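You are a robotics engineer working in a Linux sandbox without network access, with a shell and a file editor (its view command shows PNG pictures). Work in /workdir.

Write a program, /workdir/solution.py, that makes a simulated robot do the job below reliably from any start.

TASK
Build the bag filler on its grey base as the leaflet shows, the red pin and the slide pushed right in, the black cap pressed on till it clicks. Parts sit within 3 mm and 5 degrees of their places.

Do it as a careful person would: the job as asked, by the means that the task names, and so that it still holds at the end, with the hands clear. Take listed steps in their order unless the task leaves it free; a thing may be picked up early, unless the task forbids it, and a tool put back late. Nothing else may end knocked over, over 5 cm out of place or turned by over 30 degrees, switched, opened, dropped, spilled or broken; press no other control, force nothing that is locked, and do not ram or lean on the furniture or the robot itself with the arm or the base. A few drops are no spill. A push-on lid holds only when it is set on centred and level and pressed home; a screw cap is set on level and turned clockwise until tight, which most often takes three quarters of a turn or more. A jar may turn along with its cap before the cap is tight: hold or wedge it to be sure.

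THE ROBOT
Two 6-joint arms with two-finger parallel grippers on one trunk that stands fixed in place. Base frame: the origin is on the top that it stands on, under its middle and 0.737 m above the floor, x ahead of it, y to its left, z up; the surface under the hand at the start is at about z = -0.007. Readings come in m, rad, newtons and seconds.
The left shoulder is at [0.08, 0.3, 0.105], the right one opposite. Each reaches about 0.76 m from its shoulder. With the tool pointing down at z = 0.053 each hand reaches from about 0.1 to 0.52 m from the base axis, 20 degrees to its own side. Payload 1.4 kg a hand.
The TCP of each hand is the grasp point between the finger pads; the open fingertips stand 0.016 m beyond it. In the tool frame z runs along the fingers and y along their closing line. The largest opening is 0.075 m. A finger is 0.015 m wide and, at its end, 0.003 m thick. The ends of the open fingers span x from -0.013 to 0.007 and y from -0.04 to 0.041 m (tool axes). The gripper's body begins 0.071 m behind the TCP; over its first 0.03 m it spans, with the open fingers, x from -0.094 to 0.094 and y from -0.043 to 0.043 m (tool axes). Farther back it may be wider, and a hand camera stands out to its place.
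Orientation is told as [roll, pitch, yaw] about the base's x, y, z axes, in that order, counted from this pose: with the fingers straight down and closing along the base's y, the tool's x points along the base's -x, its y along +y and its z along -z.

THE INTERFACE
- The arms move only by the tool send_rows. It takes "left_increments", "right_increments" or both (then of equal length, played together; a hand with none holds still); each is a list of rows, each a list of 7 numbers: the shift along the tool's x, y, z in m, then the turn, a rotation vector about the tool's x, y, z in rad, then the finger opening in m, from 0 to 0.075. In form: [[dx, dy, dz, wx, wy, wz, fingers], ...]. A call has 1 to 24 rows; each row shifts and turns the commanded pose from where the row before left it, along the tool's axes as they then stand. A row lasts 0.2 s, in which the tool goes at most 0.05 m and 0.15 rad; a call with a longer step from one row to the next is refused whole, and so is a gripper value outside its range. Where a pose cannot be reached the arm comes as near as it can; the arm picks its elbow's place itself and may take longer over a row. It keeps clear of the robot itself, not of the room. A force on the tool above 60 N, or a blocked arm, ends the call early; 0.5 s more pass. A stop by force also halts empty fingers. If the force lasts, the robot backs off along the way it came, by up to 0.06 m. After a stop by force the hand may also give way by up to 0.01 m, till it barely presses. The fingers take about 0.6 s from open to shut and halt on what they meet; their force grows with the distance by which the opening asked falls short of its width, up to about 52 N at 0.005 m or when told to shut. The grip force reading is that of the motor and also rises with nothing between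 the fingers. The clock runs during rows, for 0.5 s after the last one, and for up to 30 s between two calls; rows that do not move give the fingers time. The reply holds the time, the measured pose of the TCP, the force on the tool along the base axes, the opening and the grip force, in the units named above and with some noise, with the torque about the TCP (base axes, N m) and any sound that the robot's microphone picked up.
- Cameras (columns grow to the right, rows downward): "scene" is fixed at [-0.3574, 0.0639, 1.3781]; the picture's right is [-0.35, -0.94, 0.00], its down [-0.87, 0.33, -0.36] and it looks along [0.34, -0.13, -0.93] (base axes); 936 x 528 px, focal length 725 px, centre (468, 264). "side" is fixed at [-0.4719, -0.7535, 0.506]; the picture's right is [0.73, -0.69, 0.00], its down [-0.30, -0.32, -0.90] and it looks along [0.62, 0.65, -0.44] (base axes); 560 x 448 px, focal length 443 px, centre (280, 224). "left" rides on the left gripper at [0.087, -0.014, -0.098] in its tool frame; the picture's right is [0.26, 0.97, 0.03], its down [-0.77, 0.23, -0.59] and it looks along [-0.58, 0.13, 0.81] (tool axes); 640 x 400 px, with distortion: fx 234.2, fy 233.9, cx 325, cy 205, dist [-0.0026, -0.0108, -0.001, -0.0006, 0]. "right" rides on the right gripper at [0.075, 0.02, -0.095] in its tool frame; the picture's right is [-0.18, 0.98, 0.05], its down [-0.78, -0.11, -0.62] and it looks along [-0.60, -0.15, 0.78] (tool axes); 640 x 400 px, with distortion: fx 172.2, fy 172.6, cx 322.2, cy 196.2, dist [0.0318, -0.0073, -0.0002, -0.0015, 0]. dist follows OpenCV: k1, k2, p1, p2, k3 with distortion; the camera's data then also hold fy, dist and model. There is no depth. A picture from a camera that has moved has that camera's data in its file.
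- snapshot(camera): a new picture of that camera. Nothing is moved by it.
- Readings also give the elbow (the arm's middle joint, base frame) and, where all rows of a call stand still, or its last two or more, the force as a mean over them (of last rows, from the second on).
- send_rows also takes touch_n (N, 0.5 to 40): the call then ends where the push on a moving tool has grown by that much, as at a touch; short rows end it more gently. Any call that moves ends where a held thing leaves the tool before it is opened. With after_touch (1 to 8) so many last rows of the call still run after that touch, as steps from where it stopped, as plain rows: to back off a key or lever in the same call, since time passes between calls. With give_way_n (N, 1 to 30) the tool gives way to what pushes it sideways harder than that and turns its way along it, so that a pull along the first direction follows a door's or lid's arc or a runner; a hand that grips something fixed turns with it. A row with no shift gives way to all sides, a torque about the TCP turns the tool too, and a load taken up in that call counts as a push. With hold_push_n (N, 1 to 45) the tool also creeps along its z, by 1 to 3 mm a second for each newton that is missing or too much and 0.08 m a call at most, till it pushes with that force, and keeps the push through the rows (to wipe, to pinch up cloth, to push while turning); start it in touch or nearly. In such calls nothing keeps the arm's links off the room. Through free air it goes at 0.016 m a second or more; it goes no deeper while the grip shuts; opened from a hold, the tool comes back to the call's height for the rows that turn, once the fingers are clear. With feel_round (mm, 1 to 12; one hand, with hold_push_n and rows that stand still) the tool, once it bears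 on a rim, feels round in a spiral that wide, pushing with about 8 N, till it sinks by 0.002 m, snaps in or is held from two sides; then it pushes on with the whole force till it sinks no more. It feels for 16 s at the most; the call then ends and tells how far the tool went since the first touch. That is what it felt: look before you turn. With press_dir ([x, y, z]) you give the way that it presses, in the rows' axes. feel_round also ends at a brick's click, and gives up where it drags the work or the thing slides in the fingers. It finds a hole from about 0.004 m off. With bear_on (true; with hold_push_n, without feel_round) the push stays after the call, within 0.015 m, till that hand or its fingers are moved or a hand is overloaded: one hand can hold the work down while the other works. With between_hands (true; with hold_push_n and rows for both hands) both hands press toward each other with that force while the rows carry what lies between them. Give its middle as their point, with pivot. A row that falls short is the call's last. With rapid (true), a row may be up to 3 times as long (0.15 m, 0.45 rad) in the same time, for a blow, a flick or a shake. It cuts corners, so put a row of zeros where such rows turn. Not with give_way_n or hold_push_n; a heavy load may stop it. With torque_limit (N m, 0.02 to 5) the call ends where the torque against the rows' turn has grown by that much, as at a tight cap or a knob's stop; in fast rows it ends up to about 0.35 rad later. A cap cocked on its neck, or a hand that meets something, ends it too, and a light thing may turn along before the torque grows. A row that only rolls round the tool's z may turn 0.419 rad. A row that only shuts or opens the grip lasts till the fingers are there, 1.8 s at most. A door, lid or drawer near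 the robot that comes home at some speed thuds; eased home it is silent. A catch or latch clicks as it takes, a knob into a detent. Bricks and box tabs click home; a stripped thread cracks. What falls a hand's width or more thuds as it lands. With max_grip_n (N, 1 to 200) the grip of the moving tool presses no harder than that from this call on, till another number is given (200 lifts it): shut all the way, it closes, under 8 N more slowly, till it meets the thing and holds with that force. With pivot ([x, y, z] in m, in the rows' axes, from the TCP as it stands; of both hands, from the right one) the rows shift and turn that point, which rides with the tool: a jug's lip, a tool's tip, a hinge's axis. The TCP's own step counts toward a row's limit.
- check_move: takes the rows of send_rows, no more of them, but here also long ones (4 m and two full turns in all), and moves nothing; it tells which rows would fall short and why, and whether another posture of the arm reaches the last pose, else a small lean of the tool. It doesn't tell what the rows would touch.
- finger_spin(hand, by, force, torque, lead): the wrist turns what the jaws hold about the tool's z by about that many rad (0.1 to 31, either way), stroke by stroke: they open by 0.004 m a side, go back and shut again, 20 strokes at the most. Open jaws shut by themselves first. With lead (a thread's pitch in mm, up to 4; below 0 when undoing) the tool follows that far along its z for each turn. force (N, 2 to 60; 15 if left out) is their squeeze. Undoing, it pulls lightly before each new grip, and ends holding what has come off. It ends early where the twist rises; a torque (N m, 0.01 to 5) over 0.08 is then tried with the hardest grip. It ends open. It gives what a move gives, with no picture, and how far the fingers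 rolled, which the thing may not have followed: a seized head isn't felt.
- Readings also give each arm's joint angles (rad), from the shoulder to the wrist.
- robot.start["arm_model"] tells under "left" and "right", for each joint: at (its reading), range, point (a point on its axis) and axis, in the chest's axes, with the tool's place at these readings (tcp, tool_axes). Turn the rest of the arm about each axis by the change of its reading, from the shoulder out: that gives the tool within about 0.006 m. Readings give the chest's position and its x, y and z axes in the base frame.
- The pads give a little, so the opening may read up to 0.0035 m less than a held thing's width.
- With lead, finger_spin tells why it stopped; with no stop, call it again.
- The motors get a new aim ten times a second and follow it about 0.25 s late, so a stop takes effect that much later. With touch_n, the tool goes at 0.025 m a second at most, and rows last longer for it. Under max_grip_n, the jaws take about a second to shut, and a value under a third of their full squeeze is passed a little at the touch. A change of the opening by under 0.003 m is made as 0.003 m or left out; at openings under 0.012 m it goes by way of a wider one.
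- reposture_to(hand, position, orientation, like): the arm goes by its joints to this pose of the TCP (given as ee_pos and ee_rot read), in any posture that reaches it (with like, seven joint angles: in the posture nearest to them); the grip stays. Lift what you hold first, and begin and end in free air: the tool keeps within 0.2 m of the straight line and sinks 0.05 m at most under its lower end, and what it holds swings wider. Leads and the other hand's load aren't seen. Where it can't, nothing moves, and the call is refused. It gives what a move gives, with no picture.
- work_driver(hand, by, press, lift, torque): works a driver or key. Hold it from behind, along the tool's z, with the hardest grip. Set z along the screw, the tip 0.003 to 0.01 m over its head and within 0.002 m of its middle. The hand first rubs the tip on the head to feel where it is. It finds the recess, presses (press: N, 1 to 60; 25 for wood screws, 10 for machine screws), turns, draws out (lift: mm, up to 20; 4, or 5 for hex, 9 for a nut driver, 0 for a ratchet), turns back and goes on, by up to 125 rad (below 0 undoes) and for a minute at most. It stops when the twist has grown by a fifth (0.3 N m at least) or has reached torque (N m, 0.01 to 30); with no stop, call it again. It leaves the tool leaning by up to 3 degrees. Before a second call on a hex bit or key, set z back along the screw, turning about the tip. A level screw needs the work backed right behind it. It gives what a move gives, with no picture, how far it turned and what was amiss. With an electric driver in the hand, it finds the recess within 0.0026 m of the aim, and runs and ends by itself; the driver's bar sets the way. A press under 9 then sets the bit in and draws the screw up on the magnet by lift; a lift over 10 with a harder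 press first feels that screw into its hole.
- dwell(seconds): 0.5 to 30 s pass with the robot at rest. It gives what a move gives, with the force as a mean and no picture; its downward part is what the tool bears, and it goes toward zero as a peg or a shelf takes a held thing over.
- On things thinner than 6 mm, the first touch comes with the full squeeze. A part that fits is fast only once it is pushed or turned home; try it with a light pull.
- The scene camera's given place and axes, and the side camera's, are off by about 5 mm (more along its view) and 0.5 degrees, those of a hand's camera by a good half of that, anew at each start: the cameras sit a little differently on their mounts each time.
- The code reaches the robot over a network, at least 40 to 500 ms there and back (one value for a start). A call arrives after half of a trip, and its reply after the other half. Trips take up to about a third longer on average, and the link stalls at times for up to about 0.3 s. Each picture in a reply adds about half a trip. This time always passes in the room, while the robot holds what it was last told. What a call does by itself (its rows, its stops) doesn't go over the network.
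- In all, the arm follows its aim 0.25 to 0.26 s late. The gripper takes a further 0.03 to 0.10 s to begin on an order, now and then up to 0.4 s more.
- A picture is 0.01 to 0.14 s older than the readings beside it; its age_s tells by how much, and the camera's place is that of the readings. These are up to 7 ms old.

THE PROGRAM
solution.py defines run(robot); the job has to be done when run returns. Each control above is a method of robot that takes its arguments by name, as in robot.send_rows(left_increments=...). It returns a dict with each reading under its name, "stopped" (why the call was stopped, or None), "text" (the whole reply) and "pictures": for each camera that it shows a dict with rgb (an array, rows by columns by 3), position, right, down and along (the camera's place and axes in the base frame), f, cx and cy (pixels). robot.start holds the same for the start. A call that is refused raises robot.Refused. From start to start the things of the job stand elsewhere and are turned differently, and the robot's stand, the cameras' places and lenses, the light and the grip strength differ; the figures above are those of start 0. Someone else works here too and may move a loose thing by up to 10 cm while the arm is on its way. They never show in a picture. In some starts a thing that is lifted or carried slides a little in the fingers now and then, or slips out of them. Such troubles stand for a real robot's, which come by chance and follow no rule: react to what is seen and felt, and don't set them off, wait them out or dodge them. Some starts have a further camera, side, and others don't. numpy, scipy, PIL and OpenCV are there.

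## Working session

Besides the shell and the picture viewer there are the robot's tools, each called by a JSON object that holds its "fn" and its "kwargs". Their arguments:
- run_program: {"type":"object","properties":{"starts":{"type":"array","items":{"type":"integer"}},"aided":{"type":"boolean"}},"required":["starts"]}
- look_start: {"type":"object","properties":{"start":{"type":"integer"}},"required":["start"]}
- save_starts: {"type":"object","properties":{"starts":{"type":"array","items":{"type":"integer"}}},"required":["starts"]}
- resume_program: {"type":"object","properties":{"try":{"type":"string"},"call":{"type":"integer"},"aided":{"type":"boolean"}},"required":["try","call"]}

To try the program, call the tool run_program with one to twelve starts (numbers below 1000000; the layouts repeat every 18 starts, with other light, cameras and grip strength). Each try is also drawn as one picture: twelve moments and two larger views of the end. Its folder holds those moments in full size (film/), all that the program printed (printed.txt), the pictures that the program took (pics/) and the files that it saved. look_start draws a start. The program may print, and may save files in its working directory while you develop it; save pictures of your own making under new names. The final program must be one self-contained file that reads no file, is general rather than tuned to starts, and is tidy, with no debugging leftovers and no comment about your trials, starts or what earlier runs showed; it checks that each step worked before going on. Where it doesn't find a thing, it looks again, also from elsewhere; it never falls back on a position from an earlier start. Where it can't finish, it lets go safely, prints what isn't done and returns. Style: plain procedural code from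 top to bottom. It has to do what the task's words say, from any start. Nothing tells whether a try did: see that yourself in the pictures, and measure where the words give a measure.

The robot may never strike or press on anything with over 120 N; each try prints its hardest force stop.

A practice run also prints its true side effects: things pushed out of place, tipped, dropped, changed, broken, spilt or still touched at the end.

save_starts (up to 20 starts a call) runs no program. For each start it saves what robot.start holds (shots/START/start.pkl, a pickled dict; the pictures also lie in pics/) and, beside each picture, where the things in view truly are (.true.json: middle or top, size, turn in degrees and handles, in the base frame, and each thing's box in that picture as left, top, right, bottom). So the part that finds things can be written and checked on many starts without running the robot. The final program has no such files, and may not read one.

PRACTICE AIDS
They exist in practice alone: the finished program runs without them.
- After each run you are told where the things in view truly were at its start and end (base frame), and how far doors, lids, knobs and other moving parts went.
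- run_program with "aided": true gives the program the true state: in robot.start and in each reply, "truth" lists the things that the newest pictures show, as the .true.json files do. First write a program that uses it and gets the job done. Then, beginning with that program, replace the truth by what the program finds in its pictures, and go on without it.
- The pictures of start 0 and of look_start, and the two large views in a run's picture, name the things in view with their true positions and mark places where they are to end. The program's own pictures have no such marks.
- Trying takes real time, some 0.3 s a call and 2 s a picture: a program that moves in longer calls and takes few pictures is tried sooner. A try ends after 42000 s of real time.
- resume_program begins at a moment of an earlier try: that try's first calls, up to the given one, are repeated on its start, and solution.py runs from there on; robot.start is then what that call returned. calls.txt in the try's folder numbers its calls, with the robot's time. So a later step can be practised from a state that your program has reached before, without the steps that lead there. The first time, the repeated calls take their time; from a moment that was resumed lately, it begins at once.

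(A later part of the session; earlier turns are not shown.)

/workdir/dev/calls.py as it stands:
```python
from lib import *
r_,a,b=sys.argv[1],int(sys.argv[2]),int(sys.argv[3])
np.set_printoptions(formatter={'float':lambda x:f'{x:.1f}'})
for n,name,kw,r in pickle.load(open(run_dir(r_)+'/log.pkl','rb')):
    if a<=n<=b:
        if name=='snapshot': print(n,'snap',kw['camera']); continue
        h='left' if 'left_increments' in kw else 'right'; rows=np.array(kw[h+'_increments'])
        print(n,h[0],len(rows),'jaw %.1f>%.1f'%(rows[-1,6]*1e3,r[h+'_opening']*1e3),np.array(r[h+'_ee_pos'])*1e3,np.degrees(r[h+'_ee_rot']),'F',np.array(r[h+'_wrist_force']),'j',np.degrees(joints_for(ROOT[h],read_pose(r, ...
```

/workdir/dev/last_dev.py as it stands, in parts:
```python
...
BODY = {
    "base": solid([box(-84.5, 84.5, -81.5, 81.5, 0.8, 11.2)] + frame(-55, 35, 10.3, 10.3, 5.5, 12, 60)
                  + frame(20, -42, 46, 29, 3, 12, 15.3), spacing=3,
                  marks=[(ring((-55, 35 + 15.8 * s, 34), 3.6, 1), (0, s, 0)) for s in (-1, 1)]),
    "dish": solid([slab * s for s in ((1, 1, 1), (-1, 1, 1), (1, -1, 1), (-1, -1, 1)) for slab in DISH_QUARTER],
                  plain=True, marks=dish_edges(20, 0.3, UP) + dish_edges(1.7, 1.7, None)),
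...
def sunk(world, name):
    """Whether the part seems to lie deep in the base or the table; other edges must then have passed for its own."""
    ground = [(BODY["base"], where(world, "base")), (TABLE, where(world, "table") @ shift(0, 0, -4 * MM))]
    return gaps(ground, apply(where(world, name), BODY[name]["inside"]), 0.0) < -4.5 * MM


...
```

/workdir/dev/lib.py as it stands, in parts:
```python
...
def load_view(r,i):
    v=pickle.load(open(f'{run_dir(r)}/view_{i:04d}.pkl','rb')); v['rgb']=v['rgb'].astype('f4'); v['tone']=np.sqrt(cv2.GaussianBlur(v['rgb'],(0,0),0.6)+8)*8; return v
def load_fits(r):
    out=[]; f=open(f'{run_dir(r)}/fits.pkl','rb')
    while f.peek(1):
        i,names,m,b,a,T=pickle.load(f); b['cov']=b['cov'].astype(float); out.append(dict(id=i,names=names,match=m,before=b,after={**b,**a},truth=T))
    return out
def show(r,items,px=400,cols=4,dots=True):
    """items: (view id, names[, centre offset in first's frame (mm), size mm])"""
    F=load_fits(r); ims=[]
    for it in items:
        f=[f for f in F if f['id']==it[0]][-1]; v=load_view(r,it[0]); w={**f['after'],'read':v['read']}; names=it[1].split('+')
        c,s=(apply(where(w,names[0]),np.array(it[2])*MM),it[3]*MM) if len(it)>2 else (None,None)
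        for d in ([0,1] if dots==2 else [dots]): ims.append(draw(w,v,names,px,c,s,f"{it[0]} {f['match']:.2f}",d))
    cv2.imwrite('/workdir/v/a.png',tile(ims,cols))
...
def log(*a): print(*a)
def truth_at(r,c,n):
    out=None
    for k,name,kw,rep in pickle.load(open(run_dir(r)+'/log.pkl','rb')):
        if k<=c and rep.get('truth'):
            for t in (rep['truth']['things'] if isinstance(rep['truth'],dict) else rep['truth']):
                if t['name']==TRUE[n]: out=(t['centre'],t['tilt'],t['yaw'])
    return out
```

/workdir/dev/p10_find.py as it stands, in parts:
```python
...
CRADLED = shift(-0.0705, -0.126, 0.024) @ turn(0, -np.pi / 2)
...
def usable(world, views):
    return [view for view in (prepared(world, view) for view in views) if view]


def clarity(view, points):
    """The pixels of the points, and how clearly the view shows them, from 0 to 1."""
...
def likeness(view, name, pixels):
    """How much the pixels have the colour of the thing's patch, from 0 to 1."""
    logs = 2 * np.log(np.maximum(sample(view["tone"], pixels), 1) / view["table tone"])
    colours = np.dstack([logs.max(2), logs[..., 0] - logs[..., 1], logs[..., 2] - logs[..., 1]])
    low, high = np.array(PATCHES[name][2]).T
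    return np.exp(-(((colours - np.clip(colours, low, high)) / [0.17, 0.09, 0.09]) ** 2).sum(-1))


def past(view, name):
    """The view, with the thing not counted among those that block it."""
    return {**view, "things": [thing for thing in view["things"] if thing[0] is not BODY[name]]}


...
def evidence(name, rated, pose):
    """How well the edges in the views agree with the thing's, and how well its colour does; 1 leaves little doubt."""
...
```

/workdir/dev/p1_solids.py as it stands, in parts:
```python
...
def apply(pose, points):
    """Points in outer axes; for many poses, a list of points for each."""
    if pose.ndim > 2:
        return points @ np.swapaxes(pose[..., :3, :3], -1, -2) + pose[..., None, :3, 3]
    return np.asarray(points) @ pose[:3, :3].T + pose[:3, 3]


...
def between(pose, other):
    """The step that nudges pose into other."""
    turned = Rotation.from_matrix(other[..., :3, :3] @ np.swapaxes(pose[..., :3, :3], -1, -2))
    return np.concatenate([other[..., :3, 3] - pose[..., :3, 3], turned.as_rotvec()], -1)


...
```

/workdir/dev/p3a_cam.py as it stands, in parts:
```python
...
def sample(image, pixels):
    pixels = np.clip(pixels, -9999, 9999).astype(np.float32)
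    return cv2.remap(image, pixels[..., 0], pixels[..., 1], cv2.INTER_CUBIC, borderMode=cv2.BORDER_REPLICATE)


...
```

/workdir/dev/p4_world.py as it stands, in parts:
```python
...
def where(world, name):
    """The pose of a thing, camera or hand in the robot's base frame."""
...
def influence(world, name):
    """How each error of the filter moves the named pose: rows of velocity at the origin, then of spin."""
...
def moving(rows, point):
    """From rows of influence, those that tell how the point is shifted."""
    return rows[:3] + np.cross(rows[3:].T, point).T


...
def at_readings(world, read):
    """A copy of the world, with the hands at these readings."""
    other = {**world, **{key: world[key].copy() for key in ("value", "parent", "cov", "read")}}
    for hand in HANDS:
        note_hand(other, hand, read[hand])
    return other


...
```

```bash
cd /workdir/dev; awk -F'[][]' '$2>=158 && $2<=212' ../runs/041_start219/log.txt | grep -v "base+" | cut -c1-150;  python3 calls.py 041_start219 160 176; python3 calls.py 041_start219 196 208; cat p9_grips.py
```

```text
[159]  see l159 pin 50 69 moved [10.2 -3.2 -0.8 0.6 2.8 0.6] err [15.7 4.1 -12.1] yaw -8.9 tilt 81.3/90
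[159] pin left cost 11.3 spots 0 [4.6 0.0 7.1] [-0.0 0.8 0.6] [-1.0 -0.0 -0.0]
[164]  see l164 pin 49 50 moved [2.6 1.9 -0.8 0.1 -0.5 -0.4] err [18.3 5.8 -12.6] yaw -4.2 tilt 80.8/90
[169]  see l169 pin 46 51 moved [-5.3 12.0 -0.0 -2.4 -0.2 -4.3] err [-3.6 15.1 -12.3] yaw -7.5 tilt 80.0/91
[179]  see l179 pin 38 34 NOT SEEN [0.0 0.0 0.0 0.0 0.0 0.0] err [-14.6 17.1 -12.3] yaw -4.5 tilt 80.0/91
[180]  find pin 0.61 1s [351.1 397.5 12.2]
[182]  see l182 pin 71 71 moved [-1.9 2.1 1.8 -1.2 0.2 0.1] err [5.5 -1.4 -3.7] yaw -2.9 tilt 84.9/91
[183]  find pin 0.77 1s [348.0 399.4 15.1]
[185]  see l185 pin 74 75 moved [-0.2 0.9 -0.0 -2.5 0.4 -0.1] err [4.1 -0.5 -2.8] yaw -2.5 tilt 85.4/91
[186]  find pin 0.74 3s [348.0 399.0 14.8]
[188]  see l188 pin 72 73 moved [0.6 0.5 -0.5 -0.3 -0.0 -0.2] err [4.7 -1.3 -2.6] yaw -4.0 tilt 83.3/91
[189]  find pin 0.68 2s [347.5 399.5 15.1]
[191]  see l191 pin 74 74 moved [-0.4 0.3 0.7 0.6 -0.1 -0.3] err [3.3 -1.4 -2.1] yaw -2.7 tilt 85.5/91
[192]  find pin 0.67 2s [346.9 399.7 15.5]
[194]  see l194 pin 71 73 moved [-1.3 0.3 -0.2 9.9 -1.9 0.7] err [1.9 -1.0 -2.8] yaw -1.5 tilt 85.9/91
[194] pin left cost 11.2 spots 0 [5.1 0.0 4.8] [-0.0 0.8 0.5] [-1.0 -0.0 -0.0]
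[198]  see l198 pin 73 73 moved [0.6 0.1 0.6 0.1 -0.4 0.0] err [2.5 -0.8 -2.0] yaw -1.6 tilt 85.5/91
[200]  see l200 pin 66 67 moved [-0.1 0.1 0.1 -0.5 0.1 0.1] err [2.4 -0.7 -1.8] yaw -1.6 tilt 85.5/91
[211]  see l211 head 36 79 moved [17.5 -10.9 -0.2 0.3 0.1 -2.7] err [-1.4 -0.5 -1.5] yaw 0.0 tilt 0.9/0
160 r 13 jaw 42.0>41.6 [357.5 -298.6 540.6] [13.9 -85.6 -12.1] F [-1.0 -0.5 -5.0] j [ -2 -10 -47  61   4   1] 
161 l 1 jaw 28.0>28.3 [302.6 390.6 94.6] [3.4 -11.4 1.3] F [-0.8 -0.1 -0.8] j [18 -4 25 58  0 16] 
162 l 6 jaw 28.0>28.3 [300.7 416.2 50.6] [-2.2 -49.5 -11.4] F [0.6 -0.7 1.1] j [ 44 -19  56  22 -40  45] 
163 l 9 jaw 28.0>28.3 [297.7 415.1 41.2] [-4.5 -48.4 -9.4] F [0.6 2.2 -0.2] j [ 44 -18  57  21 -40  45] 
164 snap left
165 l 10 jaw 28.0>28.6 [323.7 414.4 34.7] [-2.6 -51.3 -11.8] F [-0.7 -0.6 2.2] j [ 41 -13  58  11 -40  41] 
166 l 10 jaw 28.0>28.6 [324.5 414.2 33.9] [-2.7 -51.1 -11.8] F [-2.7 1.4 6.2] j [ 41 -13  58  11 -40  41] 
167 l 10 jaw 28.0>28.6 [324.5 414.3 32.7] [-2.9 -50.8 -11.8] F [-3.5 -1.4 6.6] j [ 41 -13  57  11 -40  41] 
168 l 10 jaw 28.0>28.3 [315.9 416.0 19.6] [-2.2 -47.3 -11.1] F [0.0 0.1 1.6] j [ 40 -12  58  11 -37  41] 
169 snap left
170 l 12 jaw 28.0>28.3 [334.3 425.5 19.3] [-4.7 -51.6 -14.7] F [-1.6 0.1 3.3] j [ 43  -4  53  11 -45  47] 
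171 l 10 jaw 28.0>28.3 [334.5 426.7 19.0] [-5.0 -51.6 -13.8] F [-2.9 2.6 7.7] j [ 43  -4  54  10 -44  47] 
172 l 11 jaw 28.0>28.3 [334.8 425.8 18.4] [-5.0 -51.6 -14.3] F [-5.4 0.7 9.1] j [ 43  -4  53  11 -45  47] 
173 l 12 jaw 28.0>28.3 [334.4 424.2 18.4] [-4.7 -51.6 -14.3] F [-4.1 0.0 9.5] j [ 42  -4  54  10 -44  46] 
174 l 2 jaw 28.0>28.3 [334.6 424.5 19.6] [-4.5 -51.7 -14.6] F [-0.5 1.7 0.7] j [ 42  -4  54  10 -44  47] 
175 l 11 jaw 28.0>28.3 [300.1 435.3 47.6] [-4.6 -51.8 -14.4] F [0.5 -0.5 -0.1] j [ 50 -11  51  27 -48  57] 
176 snap scene
196 l 10 jaw 31.0>30.7 [326.4 422.4 65.2] [-23.4 -34.2 -1.0] F [2.4 2.9 0.4] j [ 41   4  28  49 -40  46] 
197 l 9 jaw 31.0>30.7 [324.6 420.1 55.9] [-25.9 -33.4 0.3] F [-0.4 0.5 0.3] j [ 41   6  29  49 -41  47] 
198 snap left
199 l 9 jaw 31.0>30.7 [340.3 413.0 41.8] [-25.3 -34.4 0.2] F [0.5 0.7 -0.1] j [ 38   7  31  42 -41  42] 
200 snap left
201 l 10 jaw 31.0>30.7 [350.6 404.3 25.9] [-25.8 -34.8 0.7] F [-1.0 1.4 0.9] j [ 36   9  33  35 -41  39] 
202 l 9 jaw 31.0>30.4 [351.0 404.0 25.9] [-26.0 -34.8 0.5] F [-0.1 3.9 3.5] j [ 36   9  33  36 -41  39] 
203 l 9 jaw 31.0>30.7 [351.0 404.0 25.8] [-26.0 -34.6 0.5] F [-0.1 0.3 3.1] j [ 36   9  33  36 -41  39] 
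204 l 1 jaw 0.0>10.9 [350.6 404.2 25.7] [-25.9 -34.5 0.3] F [-0.7 0.1 1.1] j [ 36   9  33  36 -41  40] 
205 l 2 jaw 0.0>10.9 [350.0 403.8 24.3] [-26.2 -34.2 0.5] F [-0.2 1.3 1.3] j [ 36   9  33  36 -41  40] 
206 l 1 jaw 31.0>30.7 [350.3 402.0 26.1] [-26.8 -34.6 0.7] F [-1.8 1.3 2.4] j [ 36   9  33  36 -41  40] 
207 l 11 jaw 31.0>30.9 [324.1 417.6 55.7] [-27.5 -33.2 1.2] F [0.8 0.6 0.6] j [ 42   6  28  50 -42  47] 
208 snap scene
# ---------------------------------------------------------------- where each part goes and how it may be held

def about_z(count):
    return turn(2, np.arange(count) * 2 * np.pi / count)


def grips(point, heading, width, most, cost=0.0, best=0, frame=np.eye(4)):
    """Ways to pinch a point (mm), closing along a heading in the frame's xy plane, tilted by up to most degrees."""
    level = shift(np.array(point) * MM) @ frame @ turn(2, np.radians(heading - 90)) @ turn(1, np.pi)
    return [{"pose": level @ turn(2, flip) @ turn(1, np.radians(tilt)) @ shift(0, 0, -depth * MM), "width": width * MM,
             "opening": min(75, width + spare) * MM, "cost": cost + extra + ((abs(tilt) - best) / 45) ** 2}
            for flip in (0, np.pi) for tilt in range(-most, most + 1, 8)
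            for depth, spare, extra in ((8, 22, 0), (8, 13, 0.2), (11, 10, 0.7))]


def place(parent, origin, depth, symmetry, holds, axes=np.eye(4), way=UP, tip=0, lean=0, reach=0,
          sides=((1, 1, 0), (1, -1, 0), (-1, 1, 0), (-1, -1, 0)), push=((0, 0, 0), DOWN, 0), shorts=(0,)):
    """A part's pose on its parent and how it gets there; mm, degrees and newtons.

    It comes in against the way, over the depth. Its leading end lies at the height tip and enters leaning toward one
    of the sides, where its edge has that reach (below 0 for a sleeve). It is let go short of its place, by as little of
    the shorts as there is room for, and then pushed home: at a point, in a direction and with a force."""
    return {"parent": parent, "pose": shift(np.array(origin) * MM) @ axes, "depth": depth * MM, "way": np.array(way),
            "turns": about_z(symmetry), "grips": sum(holds, []), "tip": UP * tip * MM, "lean": np.radians(lean),
            "reach": reach * MM, "sides": unit(np.array(sides, float)), "button": np.array(push[0]) * MM,
            "push": np.array(push[1], float), "force": push[2], "shorts": shift(-np.outer(shorts, push[1]) * MM)}


PARTS = {
    "dish": place("base", (20, -42, 12), 3.3, 2, [grips((x, 0, 15), 90, 56, 48, abs(x) / 40) for x in (0, -22, 22)]
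                  + [grips((44.5, 0, 15), 0, 1, 48, 1.2), grips((0, 27.5, 15), 90, 1, 48, 1.2)], lean=4, reach=48),
    "column": place("base", (-55, 35, 12), 48, 2,
                    [grips((0, 0, 132), heading, 20, 80, best=25) for heading in (0, 90)]
                    + [grips((0, 0, z), heading, 20, 96, cost, 60) for z, cost in ((80, 0.3), (68, 0.6)) for heading in (0, 90)],
                    lean=6, reach=14),
    "pin": place("base", (-55, 3.7, 34), 39, 36,
                 [grips((0, 0, z), 0, 18, 72, cost, 25, turn(0, np.pi / 2)) for z, cost in ((6, 0), (3, 0.2))]
                 + [grips((0, 0, 27), 90, 54, 0, 2, 0, turn(0, np.pi / 2))],
                 turn(0, -np.pi / 2), (0, -1, 0), tip=54, push=((0, 0, 0), UP, 3), shorts=(3, 6, 9, 12, 16, 20)),
    "head": place("column", (0, 0, 85), 51, 1,
                  [grips((0, 0, 62), 0, 30.8, 48, 1.5), grips((0, 0, 48), 90, 30.8, 56, 2)]
                  + [grips((x, y, 45), 0, 7.7, 48, cost) for x, y, cost in ((46.5, -27, 0), (46.5, 27, 1), (104.2, -20, 0.5))],
                  tip=22.2, lean=6, reach=-14),
    "cap": place("column", (0, 0, 158), 10, 24, [grips((0, 0, 12), 90, 28, 48)], lean=6, reach=-6,
                 push=((0, 0, 14), DOWN, 48)),
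    "spout": place("head", (75.3, -77.2, -27), 34, 24, [grips((0, 0, 46), 90, 54, 56)], lean=3, reach=16),
    "slide": place("head", (75.3, 0.6, 31.8), 20.7, 1, [grips((0, -51, 33), 90, 11, 48), grips((0, -51, 33), 0, 26.6, 48, 0.5)],
                   lean=4, reach=24, sides=((1, 0, 0), (-1, 0, 0)), push=((0, -57, 25), (0, 1, 0), 3), shorts=(5,)),
    "cover": place("head", (75.3, 0, 54.2), 10.3, 2, [grips((0, 0, 17.5), heading, 47.2, 48) for heading in range(0, 180, 20)]),
    "hopper": place("cover", (0, 0, 5.1), 17, 24, [grips((46.6, 0, 76), 0, 3, 56)], lean=3, reach=20),
    "lid": place("hopper", (0, 0, 77.7), 6.3, 24, [grips((0, 0, 22), 90, 20, 48)], lean=2, reach=43),
}
TURNING_GRIPS = {name: sum([grips(*pinch, 180, 1, 120) for pinch in pinches], []) for name, pinches in {
    "dish": [((0, 0, 7), 90, 56)], "head": [((0, 0, 35), 90, 30.8), ((104.2, 0, 42), 0, 7.7)], "cap": [((0, 0, 4), 90, 28)],
    "spout": [((0, 0, 12), 90, 32)], "slide": [((0, -10, 8), 0, 48.4), ((0, -51, 33), 90, 11)],
    "cover": [((0, 0, 2), 90, 60), ((0, 0, 15), 0, 47.2)], "hopper": [((0, 0, 10), 90, 40.4)], "lid": [((0, 0, 20), 90, 20)]}.items()}
RETREAT = shift(np.outer([0, 0.015, 0.045], DOWN))
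BACK = RETREAT[-1]
HOVER = 0.02


def symmetry(name):
    return 4 if name == "column" else len(PARTS[name]["turns"]) if name in PARTS else 1


def rest_poses(name):
    """The ways in which the thing can lie on a level top, the upright one first."""
    body = BODY[name]
    if name not in PARTS:
        return [np.eye(4)]
    middle, downs = body["inside"].mean(0), [DOWN]
    faces = ConvexHull(body["corners"]).equations
    heights = -faces @ np.r_[middle, 1]
    for down, height in sorted(zip(faces[:, :3], heights), key=lambda face: face[1]):
        rocked = unit(down + 0.15 * unit(np.cross(down, np.random.default_rng(0).normal(size=(40, 3)))))
        steady_there = (((body["corners"] - middle) @ rocked.T).max(0) > height - 0.25 * MM).all()
        if steady_there and (apply(about_z(symmetry(name)), np.array(downs)) @ down).max() < 0.97:
            downs.append(down)
    poses = [pose_of(Rotation.align_vectors([DOWN], [down])[0].as_matrix()) for down in downs]
    return [shift(0, 0, -apply(pose, body["corners"])[:, 2].min()) @ pose for pose in poses]


def goal_of(world, name):
    """Where the part belongs; a parent that is not built yet counts as built."""
    parent = PARTS[name]["parent"]
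    below = where(world, parent) if parent in world["built"] else goal_of(world, parent)
    return below @ PARTS[name]["pose"]


def way_out(world, name):
    return where(world, "base")[:3, :3] @ PARTS[name]["way"]


def entries(world, name):
    """The poses in which the part may be let go at its place, the lifts that take it out of there, and their costs."""
    part, goal, way = PARTS[name], goal_of(world, name), way_out(world, name)
    poses = goal @ part["shorts"]
    out = (poses - goal)[:, :3, 3] @ way
    return poses, np.outer(part["depth"] - out + HOVER, way), (out / 0.011) ** 3


def usable_grips(world, hand, name):
    """The grips in which nothing but the pads touches the part; there are further ones for a part that has tipped over.

    They cost more where the fingers pass close by it, and where the camera misses what lies before its leading end."""
    part, body, result = PARTS[name], [(BODY[name], np.eye(4))], []
    view, before = view_of(world["robot"].start["pictures"][hand]), part["tip"] - 0.025 * part["way"] @ part["pose"][:3, :3]
    for grip in part["grips"] + (TURNING_GRIPS.get(name, []) if where(world, name)[2, 2] < 0.5 else []):
        shut, wide = (hand_balls(world, hand, opening) for opening in (grip["width"] + 5 * MM, grip["opening"]))
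        beside = gaps(body, apply(grip["pose"] @ RETREAT, wide[:, :3]), wide[:, 3]).min()
        clear = gaps(body, apply(grip["pose"], shut[:, :3]), shut[:, 3])
        if beside > MM and clear > 0.3 * MM:
            sees = in_picture(view, project(view, apply(inv(grip["pose"] @ world["mount"][hand]), [before])))[0]
            extra = shortage(beside, 6 * MM) + 4 * shortage(clear, 1.5 * MM) + 1.2 * (not sees)
            result.append({**grip, "hand": hand, "cost": grip["cost"] + extra})
    return result


def shortage(gap, ample):
    return np.maximum(1 - gap / ample, 0) ** 2


def failure_costs(world, hand, tools):
    """A cost for tool poses that are like those at which something has failed."""
    return sum(2.5 * np.exp(-2 * (((tools - pose) * [1, 1, 1, 15]) ** 2).sum((1, 2))) for pose in world["failed"][hand])


def tool_costs(world, grip, tools, lifts, things, spare, margin):
    """What it costs to work at each tool pose, and to draw back or to lift from there; inf without reach or room."""
    hand, stages = grip["hand"], np.concatenate([tools @ RETREAT[:, None], [shift(lifts) @ tools, tools]])
    joints = joints_for(root(world, hand), stages)
    slack, strain = joint_room(joints - joint_error(world, hand)).min(0), (joints[0] / [4, 3, 9, 9, 1.5, 3.5]) ** 2
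    free = np.tile(np.where(slack > spare, 1.0, -1.0), (len(stages), 1))
    wide, shut = (hand_balls(world, hand, grip[key]) for key in ("opening", "width"))
    for stage in (0, 2, 3, 1, 4):
        left = free.min(0) > margin
        if left.any():
            free[stage, left] = room(world, hand, joints[stage, left], wide if stage < len(RETREAT) else shut, things)
    costs = (strain.sum(1) + 3 * np.maximum(0.25 - slack, 0) + shortage(free[1::2].min(0), 0.012)
             + 1.5 * shortage(free.min(0), 0.005) + 4 * (free.min(0) < MM) + failure_costs(world, hand, tools))
    return np.where(free.min(0) > margin, costs, np.inf)


def work_costs(world, name, holds, poses, lifts, spare=0.08, margin=MM):
    """What it costs to hold the part at the poses and move it by their lifts; by grip, pose and symmetric turn."""
    things, turns = surroundings(world, [name]), PARTS[name]["turns"]
    costs, kinds = np.zeros((len(holds), len(poses), len(turns))), [(grip["hand"], grip["opening"]) for grip in holds]
    for kind in set(kinds):
        alike = [i for i in range(len(holds)) if kinds[i] == kind]
        for some in np.array_split(alike, min(len(alike), costs[alike].size // 1500 + 1)):
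            tools = poses[:, None] @ turns @ np.array([holds[i]["pose"] for i in some])[:, None, None]
            moves = np.broadcast_to(np.reshape(lifts, (-1, 1, 3)), tools.shape[:3] + (3,))
            costs[some] = tool_costs(world, holds[some[0]], tools.reshape(-1, 4, 4), moves.reshape(-1, 3), things,
                                     spare, margin).reshape(tools.shape[:3])
    return costs


def free_spots(world, name, any_side=False):
    """Some poses in which the part can be set down on free table within reach, on its handiest side or on any."""
    body, things, rests, result = BODY[name], surroundings(world, [name])[:-1], rest_poses(name), []
    spots = np.array([(x, y, 0) for x in np.arange(0.14, 0.57, 0.03) for y in np.arange(-0.21, 0.61, 0.03)])
    spots = spots[(spots[:, 1] > world["rightmost"]) & (np.linalg.norm(np.abs(spots) - shoulder("left"), axis=1) < 0.52)]
    for rest in rests if any_side else [rests[name in ("head", "pin")]]:
        poses = shift(spots)[:, None] @ about_z(12) @ shift(-apply(rest, body["middle"]) * [1, 1, 0]) @ rest
        poses = where(world, "table") @ world["dice"].permutation(poses.reshape(-1, 4, 4))
        skin = apply(rest, np.vstack([body["skin"], body["inside"][:200]]))
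        footprint = apply(inv(rest), thinned(np.vstack([skin, skin * [1, 1, 0]]), 0.015))
        free = gaps(things, apply(poses, footprint), 0.0, 0.025)
        result.append(poses[np.argsort(-free)[:min(120, (free > 0.016).sum())]])
    return np.concatenate(result) @ world["dice"].choice(about_z(symmetry(name)), sum(map(len, result)))


def detour_costs(world, name, holds, taking, giving, spots, shun):
    """By grip and spot, the cost of setting the part down there and taking it on to its place with one or two new grips."""
    count, prices = min(120, 900 // len(PARTS[name]["turns"])), np.array([grip["cost"] for grip in holds])
    some = np.unique([np.argsort(np.minimum(costs, 99) + world["dice"].uniform(0, 1.5, len(holds)))[:count] for costs in (taking, giving)])
    there = np.full((len(holds), len(spots)), np.inf)
    there[some] = work_costs(world, name, [holds[i] for i in some], spots, UP * 0.04).min(2) + 1.5
    for _ in range(2):
        onward = (there + giving[:, None]).min(0)
        giving = np.minimum(giving, (there + onward).min(1) + prices + 2)
    for point in shun:
        onward += 30 * shortage(np.linalg.norm(apply(spots, BODY[name]["corners"]) - point, axis=2).min(1), 0.15)
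    return taking[:, None] + there + onward


def plan_carry(world, name, shun=()):
    """The best way to take the part to its place, or to a spot from which a new grip can take it on.

    With points to shun, it is always a spot, far from them. Gives the cost, which is inf where there is no way, the
    grip, the symmetric turn of the part that goes with it, and the spot if there is one."""
    holds = [grip for hand in HANDS for grip in usable_grips(world, hand, name)]
    prices, (poses, lifts, outs) = np.array([grip["cost"] for grip in holds]), entries(world, name)
    lift = UP * 0.05 if world["parent"][name] == "table" else lifts[0]
    here = work_costs(world, name, holds, where(world, name)[None], lift, 0.06, -4 * MM)[:, 0]
    taking = here.min(1) + prices
    endwise = [abs(PARTS[name]["way"] @ (PARTS[name]["pose"] @ grip["pose"])[:3, 1]) > 0.9 for grip in holds]
    for spare in (0.08, 0.045, 0.015):
        giving = 1.5 * ((work_costs(world, name, holds, poses, lifts, spare).min(2) + outs).min(1) + prices)
        giving[endwise] = np.inf
        if np.isfinite(giving.min()):
            break
    best = (here.min(1) + giving).argmin()
    cost, stop = np.inf if len(shun) else here[best].min() + giving[best], []
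    for any_side, extra in ((False, 3.5), (True, 10)):
        spots = free_spots(world, name, any_side) if cost > taking.min() + giving.min() + extra else []
        totals = detour_costs(world, name, holds, taking, giving, spots, shun) if len(spots) else np.array(np.inf)
        totals = totals + any_side * WEIGHT.get(name, 0)
        if totals.min() < cost:
            cost, best, stop = totals.min(), totals.min(1).argmin(), spots[[totals.min(0).argmin()]]
    return {"cost": cost, "hand": holds[best]["hand"], "grip": holds[best], "lift": lift, "spots": stop,
            "twist": PARTS[name]["turns"][here[best].argmin()]}


def destination(world, name, plan, poses, lifts, prices=0):
    """The best of the poses for letting go of the part as it is now held, or None. Turns the part's frame to suit."""
    grip = {**plan["grip"], "pose": inv(world["value"][name])}
    costs = work_costs(world, name, [grip], poses, lifts, 0.01, -1.5 * MM)[0] + np.reshape(prices, (-1, 1))
    pose, twist = np.unravel_index(costs.argmin(), costs.shape)
    if not np.isfinite(costs.min()):
        return None
    world["value"][name] = world["value"][name] @ inv(PARTS[name]["turns"][twist])
    return poses[pose]
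```

```bash
cd /workdir/dev; export OMP_NUM_THREADS=1 OPENBLAS_NUM_THREADS=1; awk -F'[][]' '$2>=18 && $2<=250' ../runs/041_start219/log.txt | grep -E " pin|board|survey|checkpoint" | awk -F'[][]' '$2<=159 || $2>=208'| cut -c1-150; python3 calls.py 041_start219 155 159; cat > t.py <<'E'
from lib import *
r='041_start219'
for f in load_fits(r):
    if f['id']==159:
        for k in ('before','after'):
            w=f[k]; print(k,'pin',apply(where(w,'pin'),BODY['pin']['middle'])*1e3,'board',where(w,'board')[:3,3]*1e3,np.degrees(np.arctan2(*where(w,'board')[1::-1,0])),'in cradle',between(where(w,'board')@CRADLED,where(w,'pin'))*U)
            J=moving(influence(w,'pin')-influence(w,'board'),where(w,'pin')[:3,3]); print(np.sqrt(np.diag(J@w['cov']@J.T))*U)
        print({n:(f['truth'][n]['centre'],f['truth'][n]['yaw']) for n in ('pin','board') if n in f['truth']})
for c in (1,28,100,150,157,159,164,169): print(c,truth_at(r,c,'pin'),truth_at(r,c,'board'))
show(r,[(159,'pin+board',(0,0,25),140),(164,'pin+board',(0,0,25),140),(169,'pin+board',(0,0,25),140),(200,'pin+board',(0,0,25),140)],px=320,dots=2)
E
python3 t.py
```

```text
[18]  find board 1.76 30s [430.0 310.3 -6.0]
[28]  find pin 0.90 2s [317.8 399.1 19.1]
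[40] survey [] [array([-0.6, 0.6, -0.0, -0.5, 0.5, -0.5]), array([0.7, -0.2, 0.0, 0.5, -2.0, -0.2])] -6.2576763884097435
[40] == checkpoint dish 333s
[86] == checkpoint column 448s
[153] == checkpoint pin 657s
[156]  see l156 pin 72 72 moved [5.4 0.7 -0.8 0.0 0.2 0.3] err [5.9 -0.2 -2.1] yaw 0.3 tilt 90.6/90
[157]  find pin 0.47 2s [322.4 408.8 4.6]
[159]  see l159 pin 50 69 moved [10.2 -3.2 -0.8 0.6 2.8 0.6] err [15.7 4.1 -12.1] yaw -8.9 tilt 81.3/90
[159] pin left cost 11.3 spots 0 [4.6 0.0 7.1] [-0.0 0.8 0.6] [-1.0 -0.0 -0.0]
[213]  see l213 pin 49 50 moved [-0.6 -0.0 -0.3 -0.4 0.2 0.1] err [21.7 -15.7 4.8] yaw -26.4 tilt 85.7/92
[214]  find pin 1.09 1s [325.8 400.9 6.5]
[216]  see l216 pin 73 74 moved [-0.2 -0.1 1.0 0.1 2.0 0.1] err [0.8 0.1 -2.7] yaw 5.7 tilt 84.0/92
[216] pin left cost 11.6 spots 0 [2.3 0.0 9.1] [-0.0 0.8 0.6] [-1.0 -0.0 -0.0]
[220]  see l220 pin 70 73 moved [-0.4 0.1 2.8 -0.6 5.3 -0.3] err [0.6 0.1 -2.2] yaw 7.7 tilt 89.2/92
[222]  see l222 pin 78 81 moved [0.1 0.1 -0.9 -1.0 -0.4 -0.3] err [0.8 0.1 -3.1] yaw 7.5 tilt 89.2/92
[230]  see l230 pin 77 78 77 16 moved [2.5 1.3 -0.3 -0.3 1.5 -0.2] err [3.4 0.7 -2.9] yaw 1.3 tilt 90.5/91
[232]  see l232 pin 73 78 76 47 moved [0.7 -0.1 -0.1 0.1 0.0 -1.0] err [3.9 -1.6 -2.1] yaw -17.3 tilt 82.8/98
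[238]  see r238,l235 pin 66/75 76/71 52/30 52/26 moved [-6.0 0.9 1.0 -0.2 1.4 1.2] err [0.5 0.0 -1.6] yaw -1.6 tilt 91.1/91
155 l 7 jaw 75.0>74.6 [296.6 400.8 76.3] [-7.3 -29.7 3.5] F [-1.9 -1.4 -2.2] j [ 32 -16  41  41 -20  26] 
156 snap left
157 snap scene
158 l 3 jaw 75.0>74.6 [302.4 390.4 94.6] [3.5 -11.4 1.3] F [-3.9 0.2 -2.3] j [18 -4 25 58  0 16] 
159 snap left
before pin [348.26 403.02  10.01] board [430.17 309.62  -6.15] -99.07255310169468 in cradle [  5.44   9.84 -14.28 -34.62  -5.17  -6.94]Traceback (most recent call last):
  File "/workdir/dev/t.py", line 7, in <module>
    J=moving(influence(w,'pin')-influence(w,'board'),where(w,'pin')[:3,3]); print(np.sqrt(np.diag(J@w['cov']@J.T))*U)
                                                                                  ~~~~~~~~~~~~~~~~~~~~~~~~~~~~~~~~^~
ValueError: operands could not be broadcast together with shapes (3,) (6,) 
```

View /workdir/v/a.png

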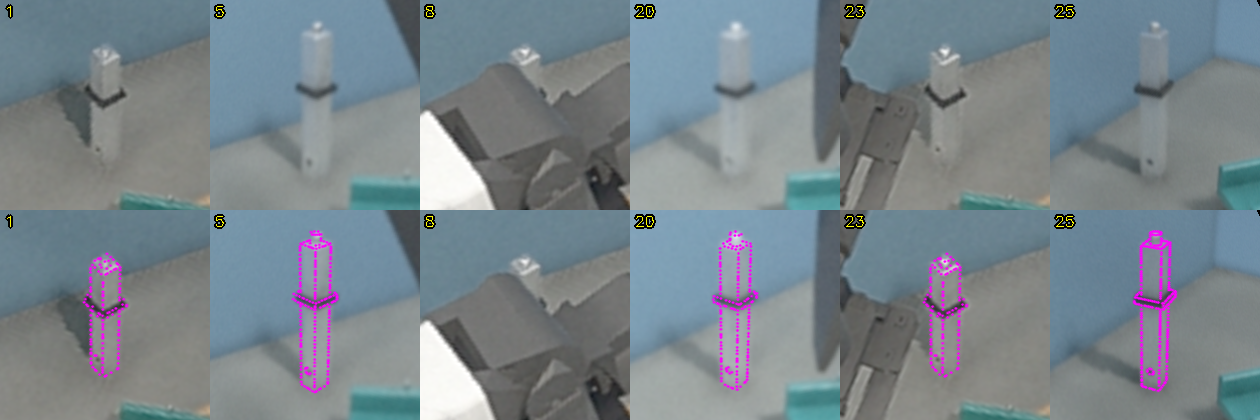

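```bash
cd /workdir/dev; export OMP_NUM_THREADS=1 OPENBLAS_NUM_THREADS=1; cat > t.py <<'E'
from lib import *
r='041_start219'; n='pin'
for f in load_fits(r):
    if f['id'] in (156,159,182,185,188,191,194,216) and f['names']==['pin']:
        v=load_view(r,f['id']); w=at_readings({**f['after'],'fallen':{}},v['read']); vs=usable(w,[v])
        if not vs: print(f['id'],'unusable'); continue
        view=vs[0]
        pixels, weights = clarity(past(view, n), apply(where(w, n), BODY[n]["inside"][:200]))
        alike = [likeness({**view, "table tone": light * view["table tone"]}, n, pixels[None])[0] for light in (1, 0.6)]
        logs = 2 * np.log(np.maximum(sample(view["tone"], pixels[None])[0], 1) / view["table tone"])
        print(f['id'],'colour',np.max(alike,0)@weights/(weights.sum()+1e-9),'sunk',sunk(w,n),'ev',np.array(evidence(n,[(1,view)],where(w,n))),'table',view['table tone'],np.median(np.c_[logs.max(1),logs[:,0]-logs[:,1],logs[:,2]-logs[:,1]],0))
show(r,[(156,'pin+board',(0,0,25),140),(159,'pin+board',(0,0,25),140),(185,'pin+board',(0,0,25),140),(200,'pin+board',(0,0,25),140)],px=320,dots=2)
a=cv2.imread('/workdir/v/a.png'); cv2.imwrite('/workdir/v/a.png',np.vstack([a,np.hstack([load_view(r,i)['rgb'].astype('u1')[...,::-1] for i in (156,159)])]))
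E
python3 t.py
```

```text
156 colour 0.032091400040389996 sunk False ev [1.21 0.42] table [92.39 93.34 95.79] [-0.1   1.09 -0.91]
159 colour 0.3903529152688639 sunk False ev [0.96 0.78] table [85.98 87.25 90.66] [ 0.02  1.04 -0.62]
182 colour 0.08021305804702555 sunk False ev [1.02 0.4 ] table [79.48 80.95 85.86] [ 0.25  1.09 -0.77]
185 colour 0.05599443941087723 sunk False ev [1.24 0.4 ] table [91.67 91.88 94.4 ] [ 0.27  1.04 -0.87]
188 colour 0.03966091047434883 sunk False ev [1.1 0.4] table [ 96.91  97.3  100.54] [ 0.26  1.06 -0.9 ]
191 colour 0.011643843650567585 sunk False ev [1.04 0.4 ] table [93.72 94.35 97.34] [ 0.26  1.04 -0.88]
194 colour 0.22838744784328574 sunk False ev [1.25 0.88] table [95.8  96.19 99.  ] [ 0.38  0.85 -0.59]
216 colour 0.35976162191026545 sunk False ev [1.31 0.91] table [101.48 101.58 104.88] [-0.05  0.88 -0.47]
```

View /workdir/v/a.png

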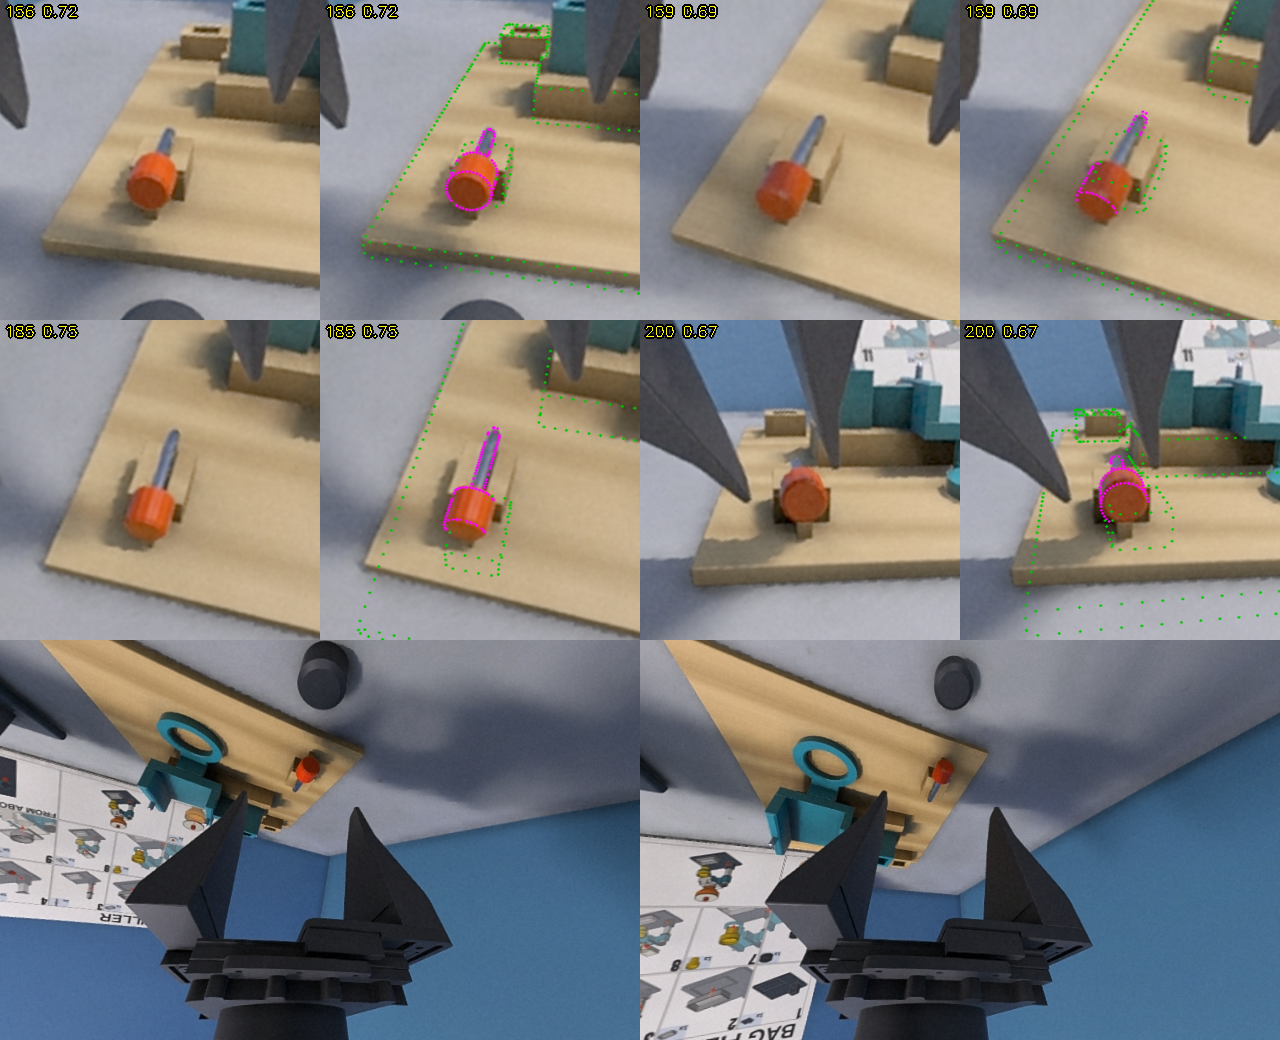

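{"fn": "save_starts", "kwargs": {"starts": [1000,1001,1002,1003,1004,1005,1006,1007,1008,1009,1010,1011,1012,1013,1015,1016,1017,1018,1019,1020]}}

```text
shots/1000: start.pkl, pics/000_scene.true.json, pics/000_right.true.json, pics/000_left.true.json, pics/000_side.true.json
shots/1001: start.pkl, pics/000_scene.true.json, pics/000_right.true.json, pics/000_left.true.json, pics/000_side.true.json
shots/1002: start.pkl, pics/000_scene.true.json, pics/000_right.true.json, pics/000_left.true.json, pics/000_side.true.json
shots/1003: start.pkl, pics/000_scene.true.json, pics/000_right.true.json, pics/000_left.true.json, pics/000_side.true.json
shots/1004: start.pkl, pics/000_scene.true.json, pics/000_right.true.json, pics/000_left.true.json, pics/000_side.true.json
shots/1005: start.pkl, pics/000_scene.true.json, pics/000_right.true.json, pics/000_left.true.json, pics/000_side.true.json
shots/1006: start.pkl, pics/000_scene.true.json, pics/000_right.true.json, pics/000_left.true.json, pics/000_side.true.json
shots/1007: start.pkl, pics/000_scene.true.json, pics/000_right.true.json, pics/000_left.true.json, pics/000_side.true.json
shots/1008: start.pkl, pics/000_scene.true.json, pics/000_right.true.json, pics/000_left.true.json, pics/000_side.true.json
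shots/1009: start.pkl, pics/000_scene.true.json, pics/000_right.true.json, pics/000_left.true.json, pics/000_side.true.json
shots/1010: start.pkl, pics/000_scene.true.json, pics/000_right.true.json, pics/000_left.true.json, pics/000_side.true.json
shots/1011: start.pkl, pics/000_scene.true.json, pics/000_right.true.json, pics/000_left.true.json, pics/000_side.true.json
shots/1012: start.pkl, pics/000_scene.true.json, pics/000_right.true.json, pics/000_left.true.json, pics/000_side.true.json
shots/1013: start.pkl, pics/000_scene.true.json, pics/000_right.true.json, pics/000_left.true.json, pics/000_side.true.json
shots/1015: start.pkl, pics/000_scene.true.json, pics/000_right.true.json, pics/000_left.true.json, pics/000_side.true.json
shots/1016: start.pkl, pics/000_scene.true.json, pics/000_right.true.json, pics/000_left.true.json, pics/000_side.true.json
shots/1017: start.pkl, pics/000_scene.true.json, pics/000_right.true.json, pics/000_left.true.json, pics/000_side.true.json
shots/1018: start.pkl, pics/000_scene.true.json, pics/000_right.true.json, pics/000_left.true.json, pics/000_side.true.json
shots/1019: start.pkl, pics/000_scene.true.json, pics/000_right.true.json, pics/000_left.true.json, pics/000_side.true.json
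shots/1020: start.pkl, pics/000_scene.true.json, pics/000_right.true.json, pics/000_left.true.json, pics/000_side.true.json
```

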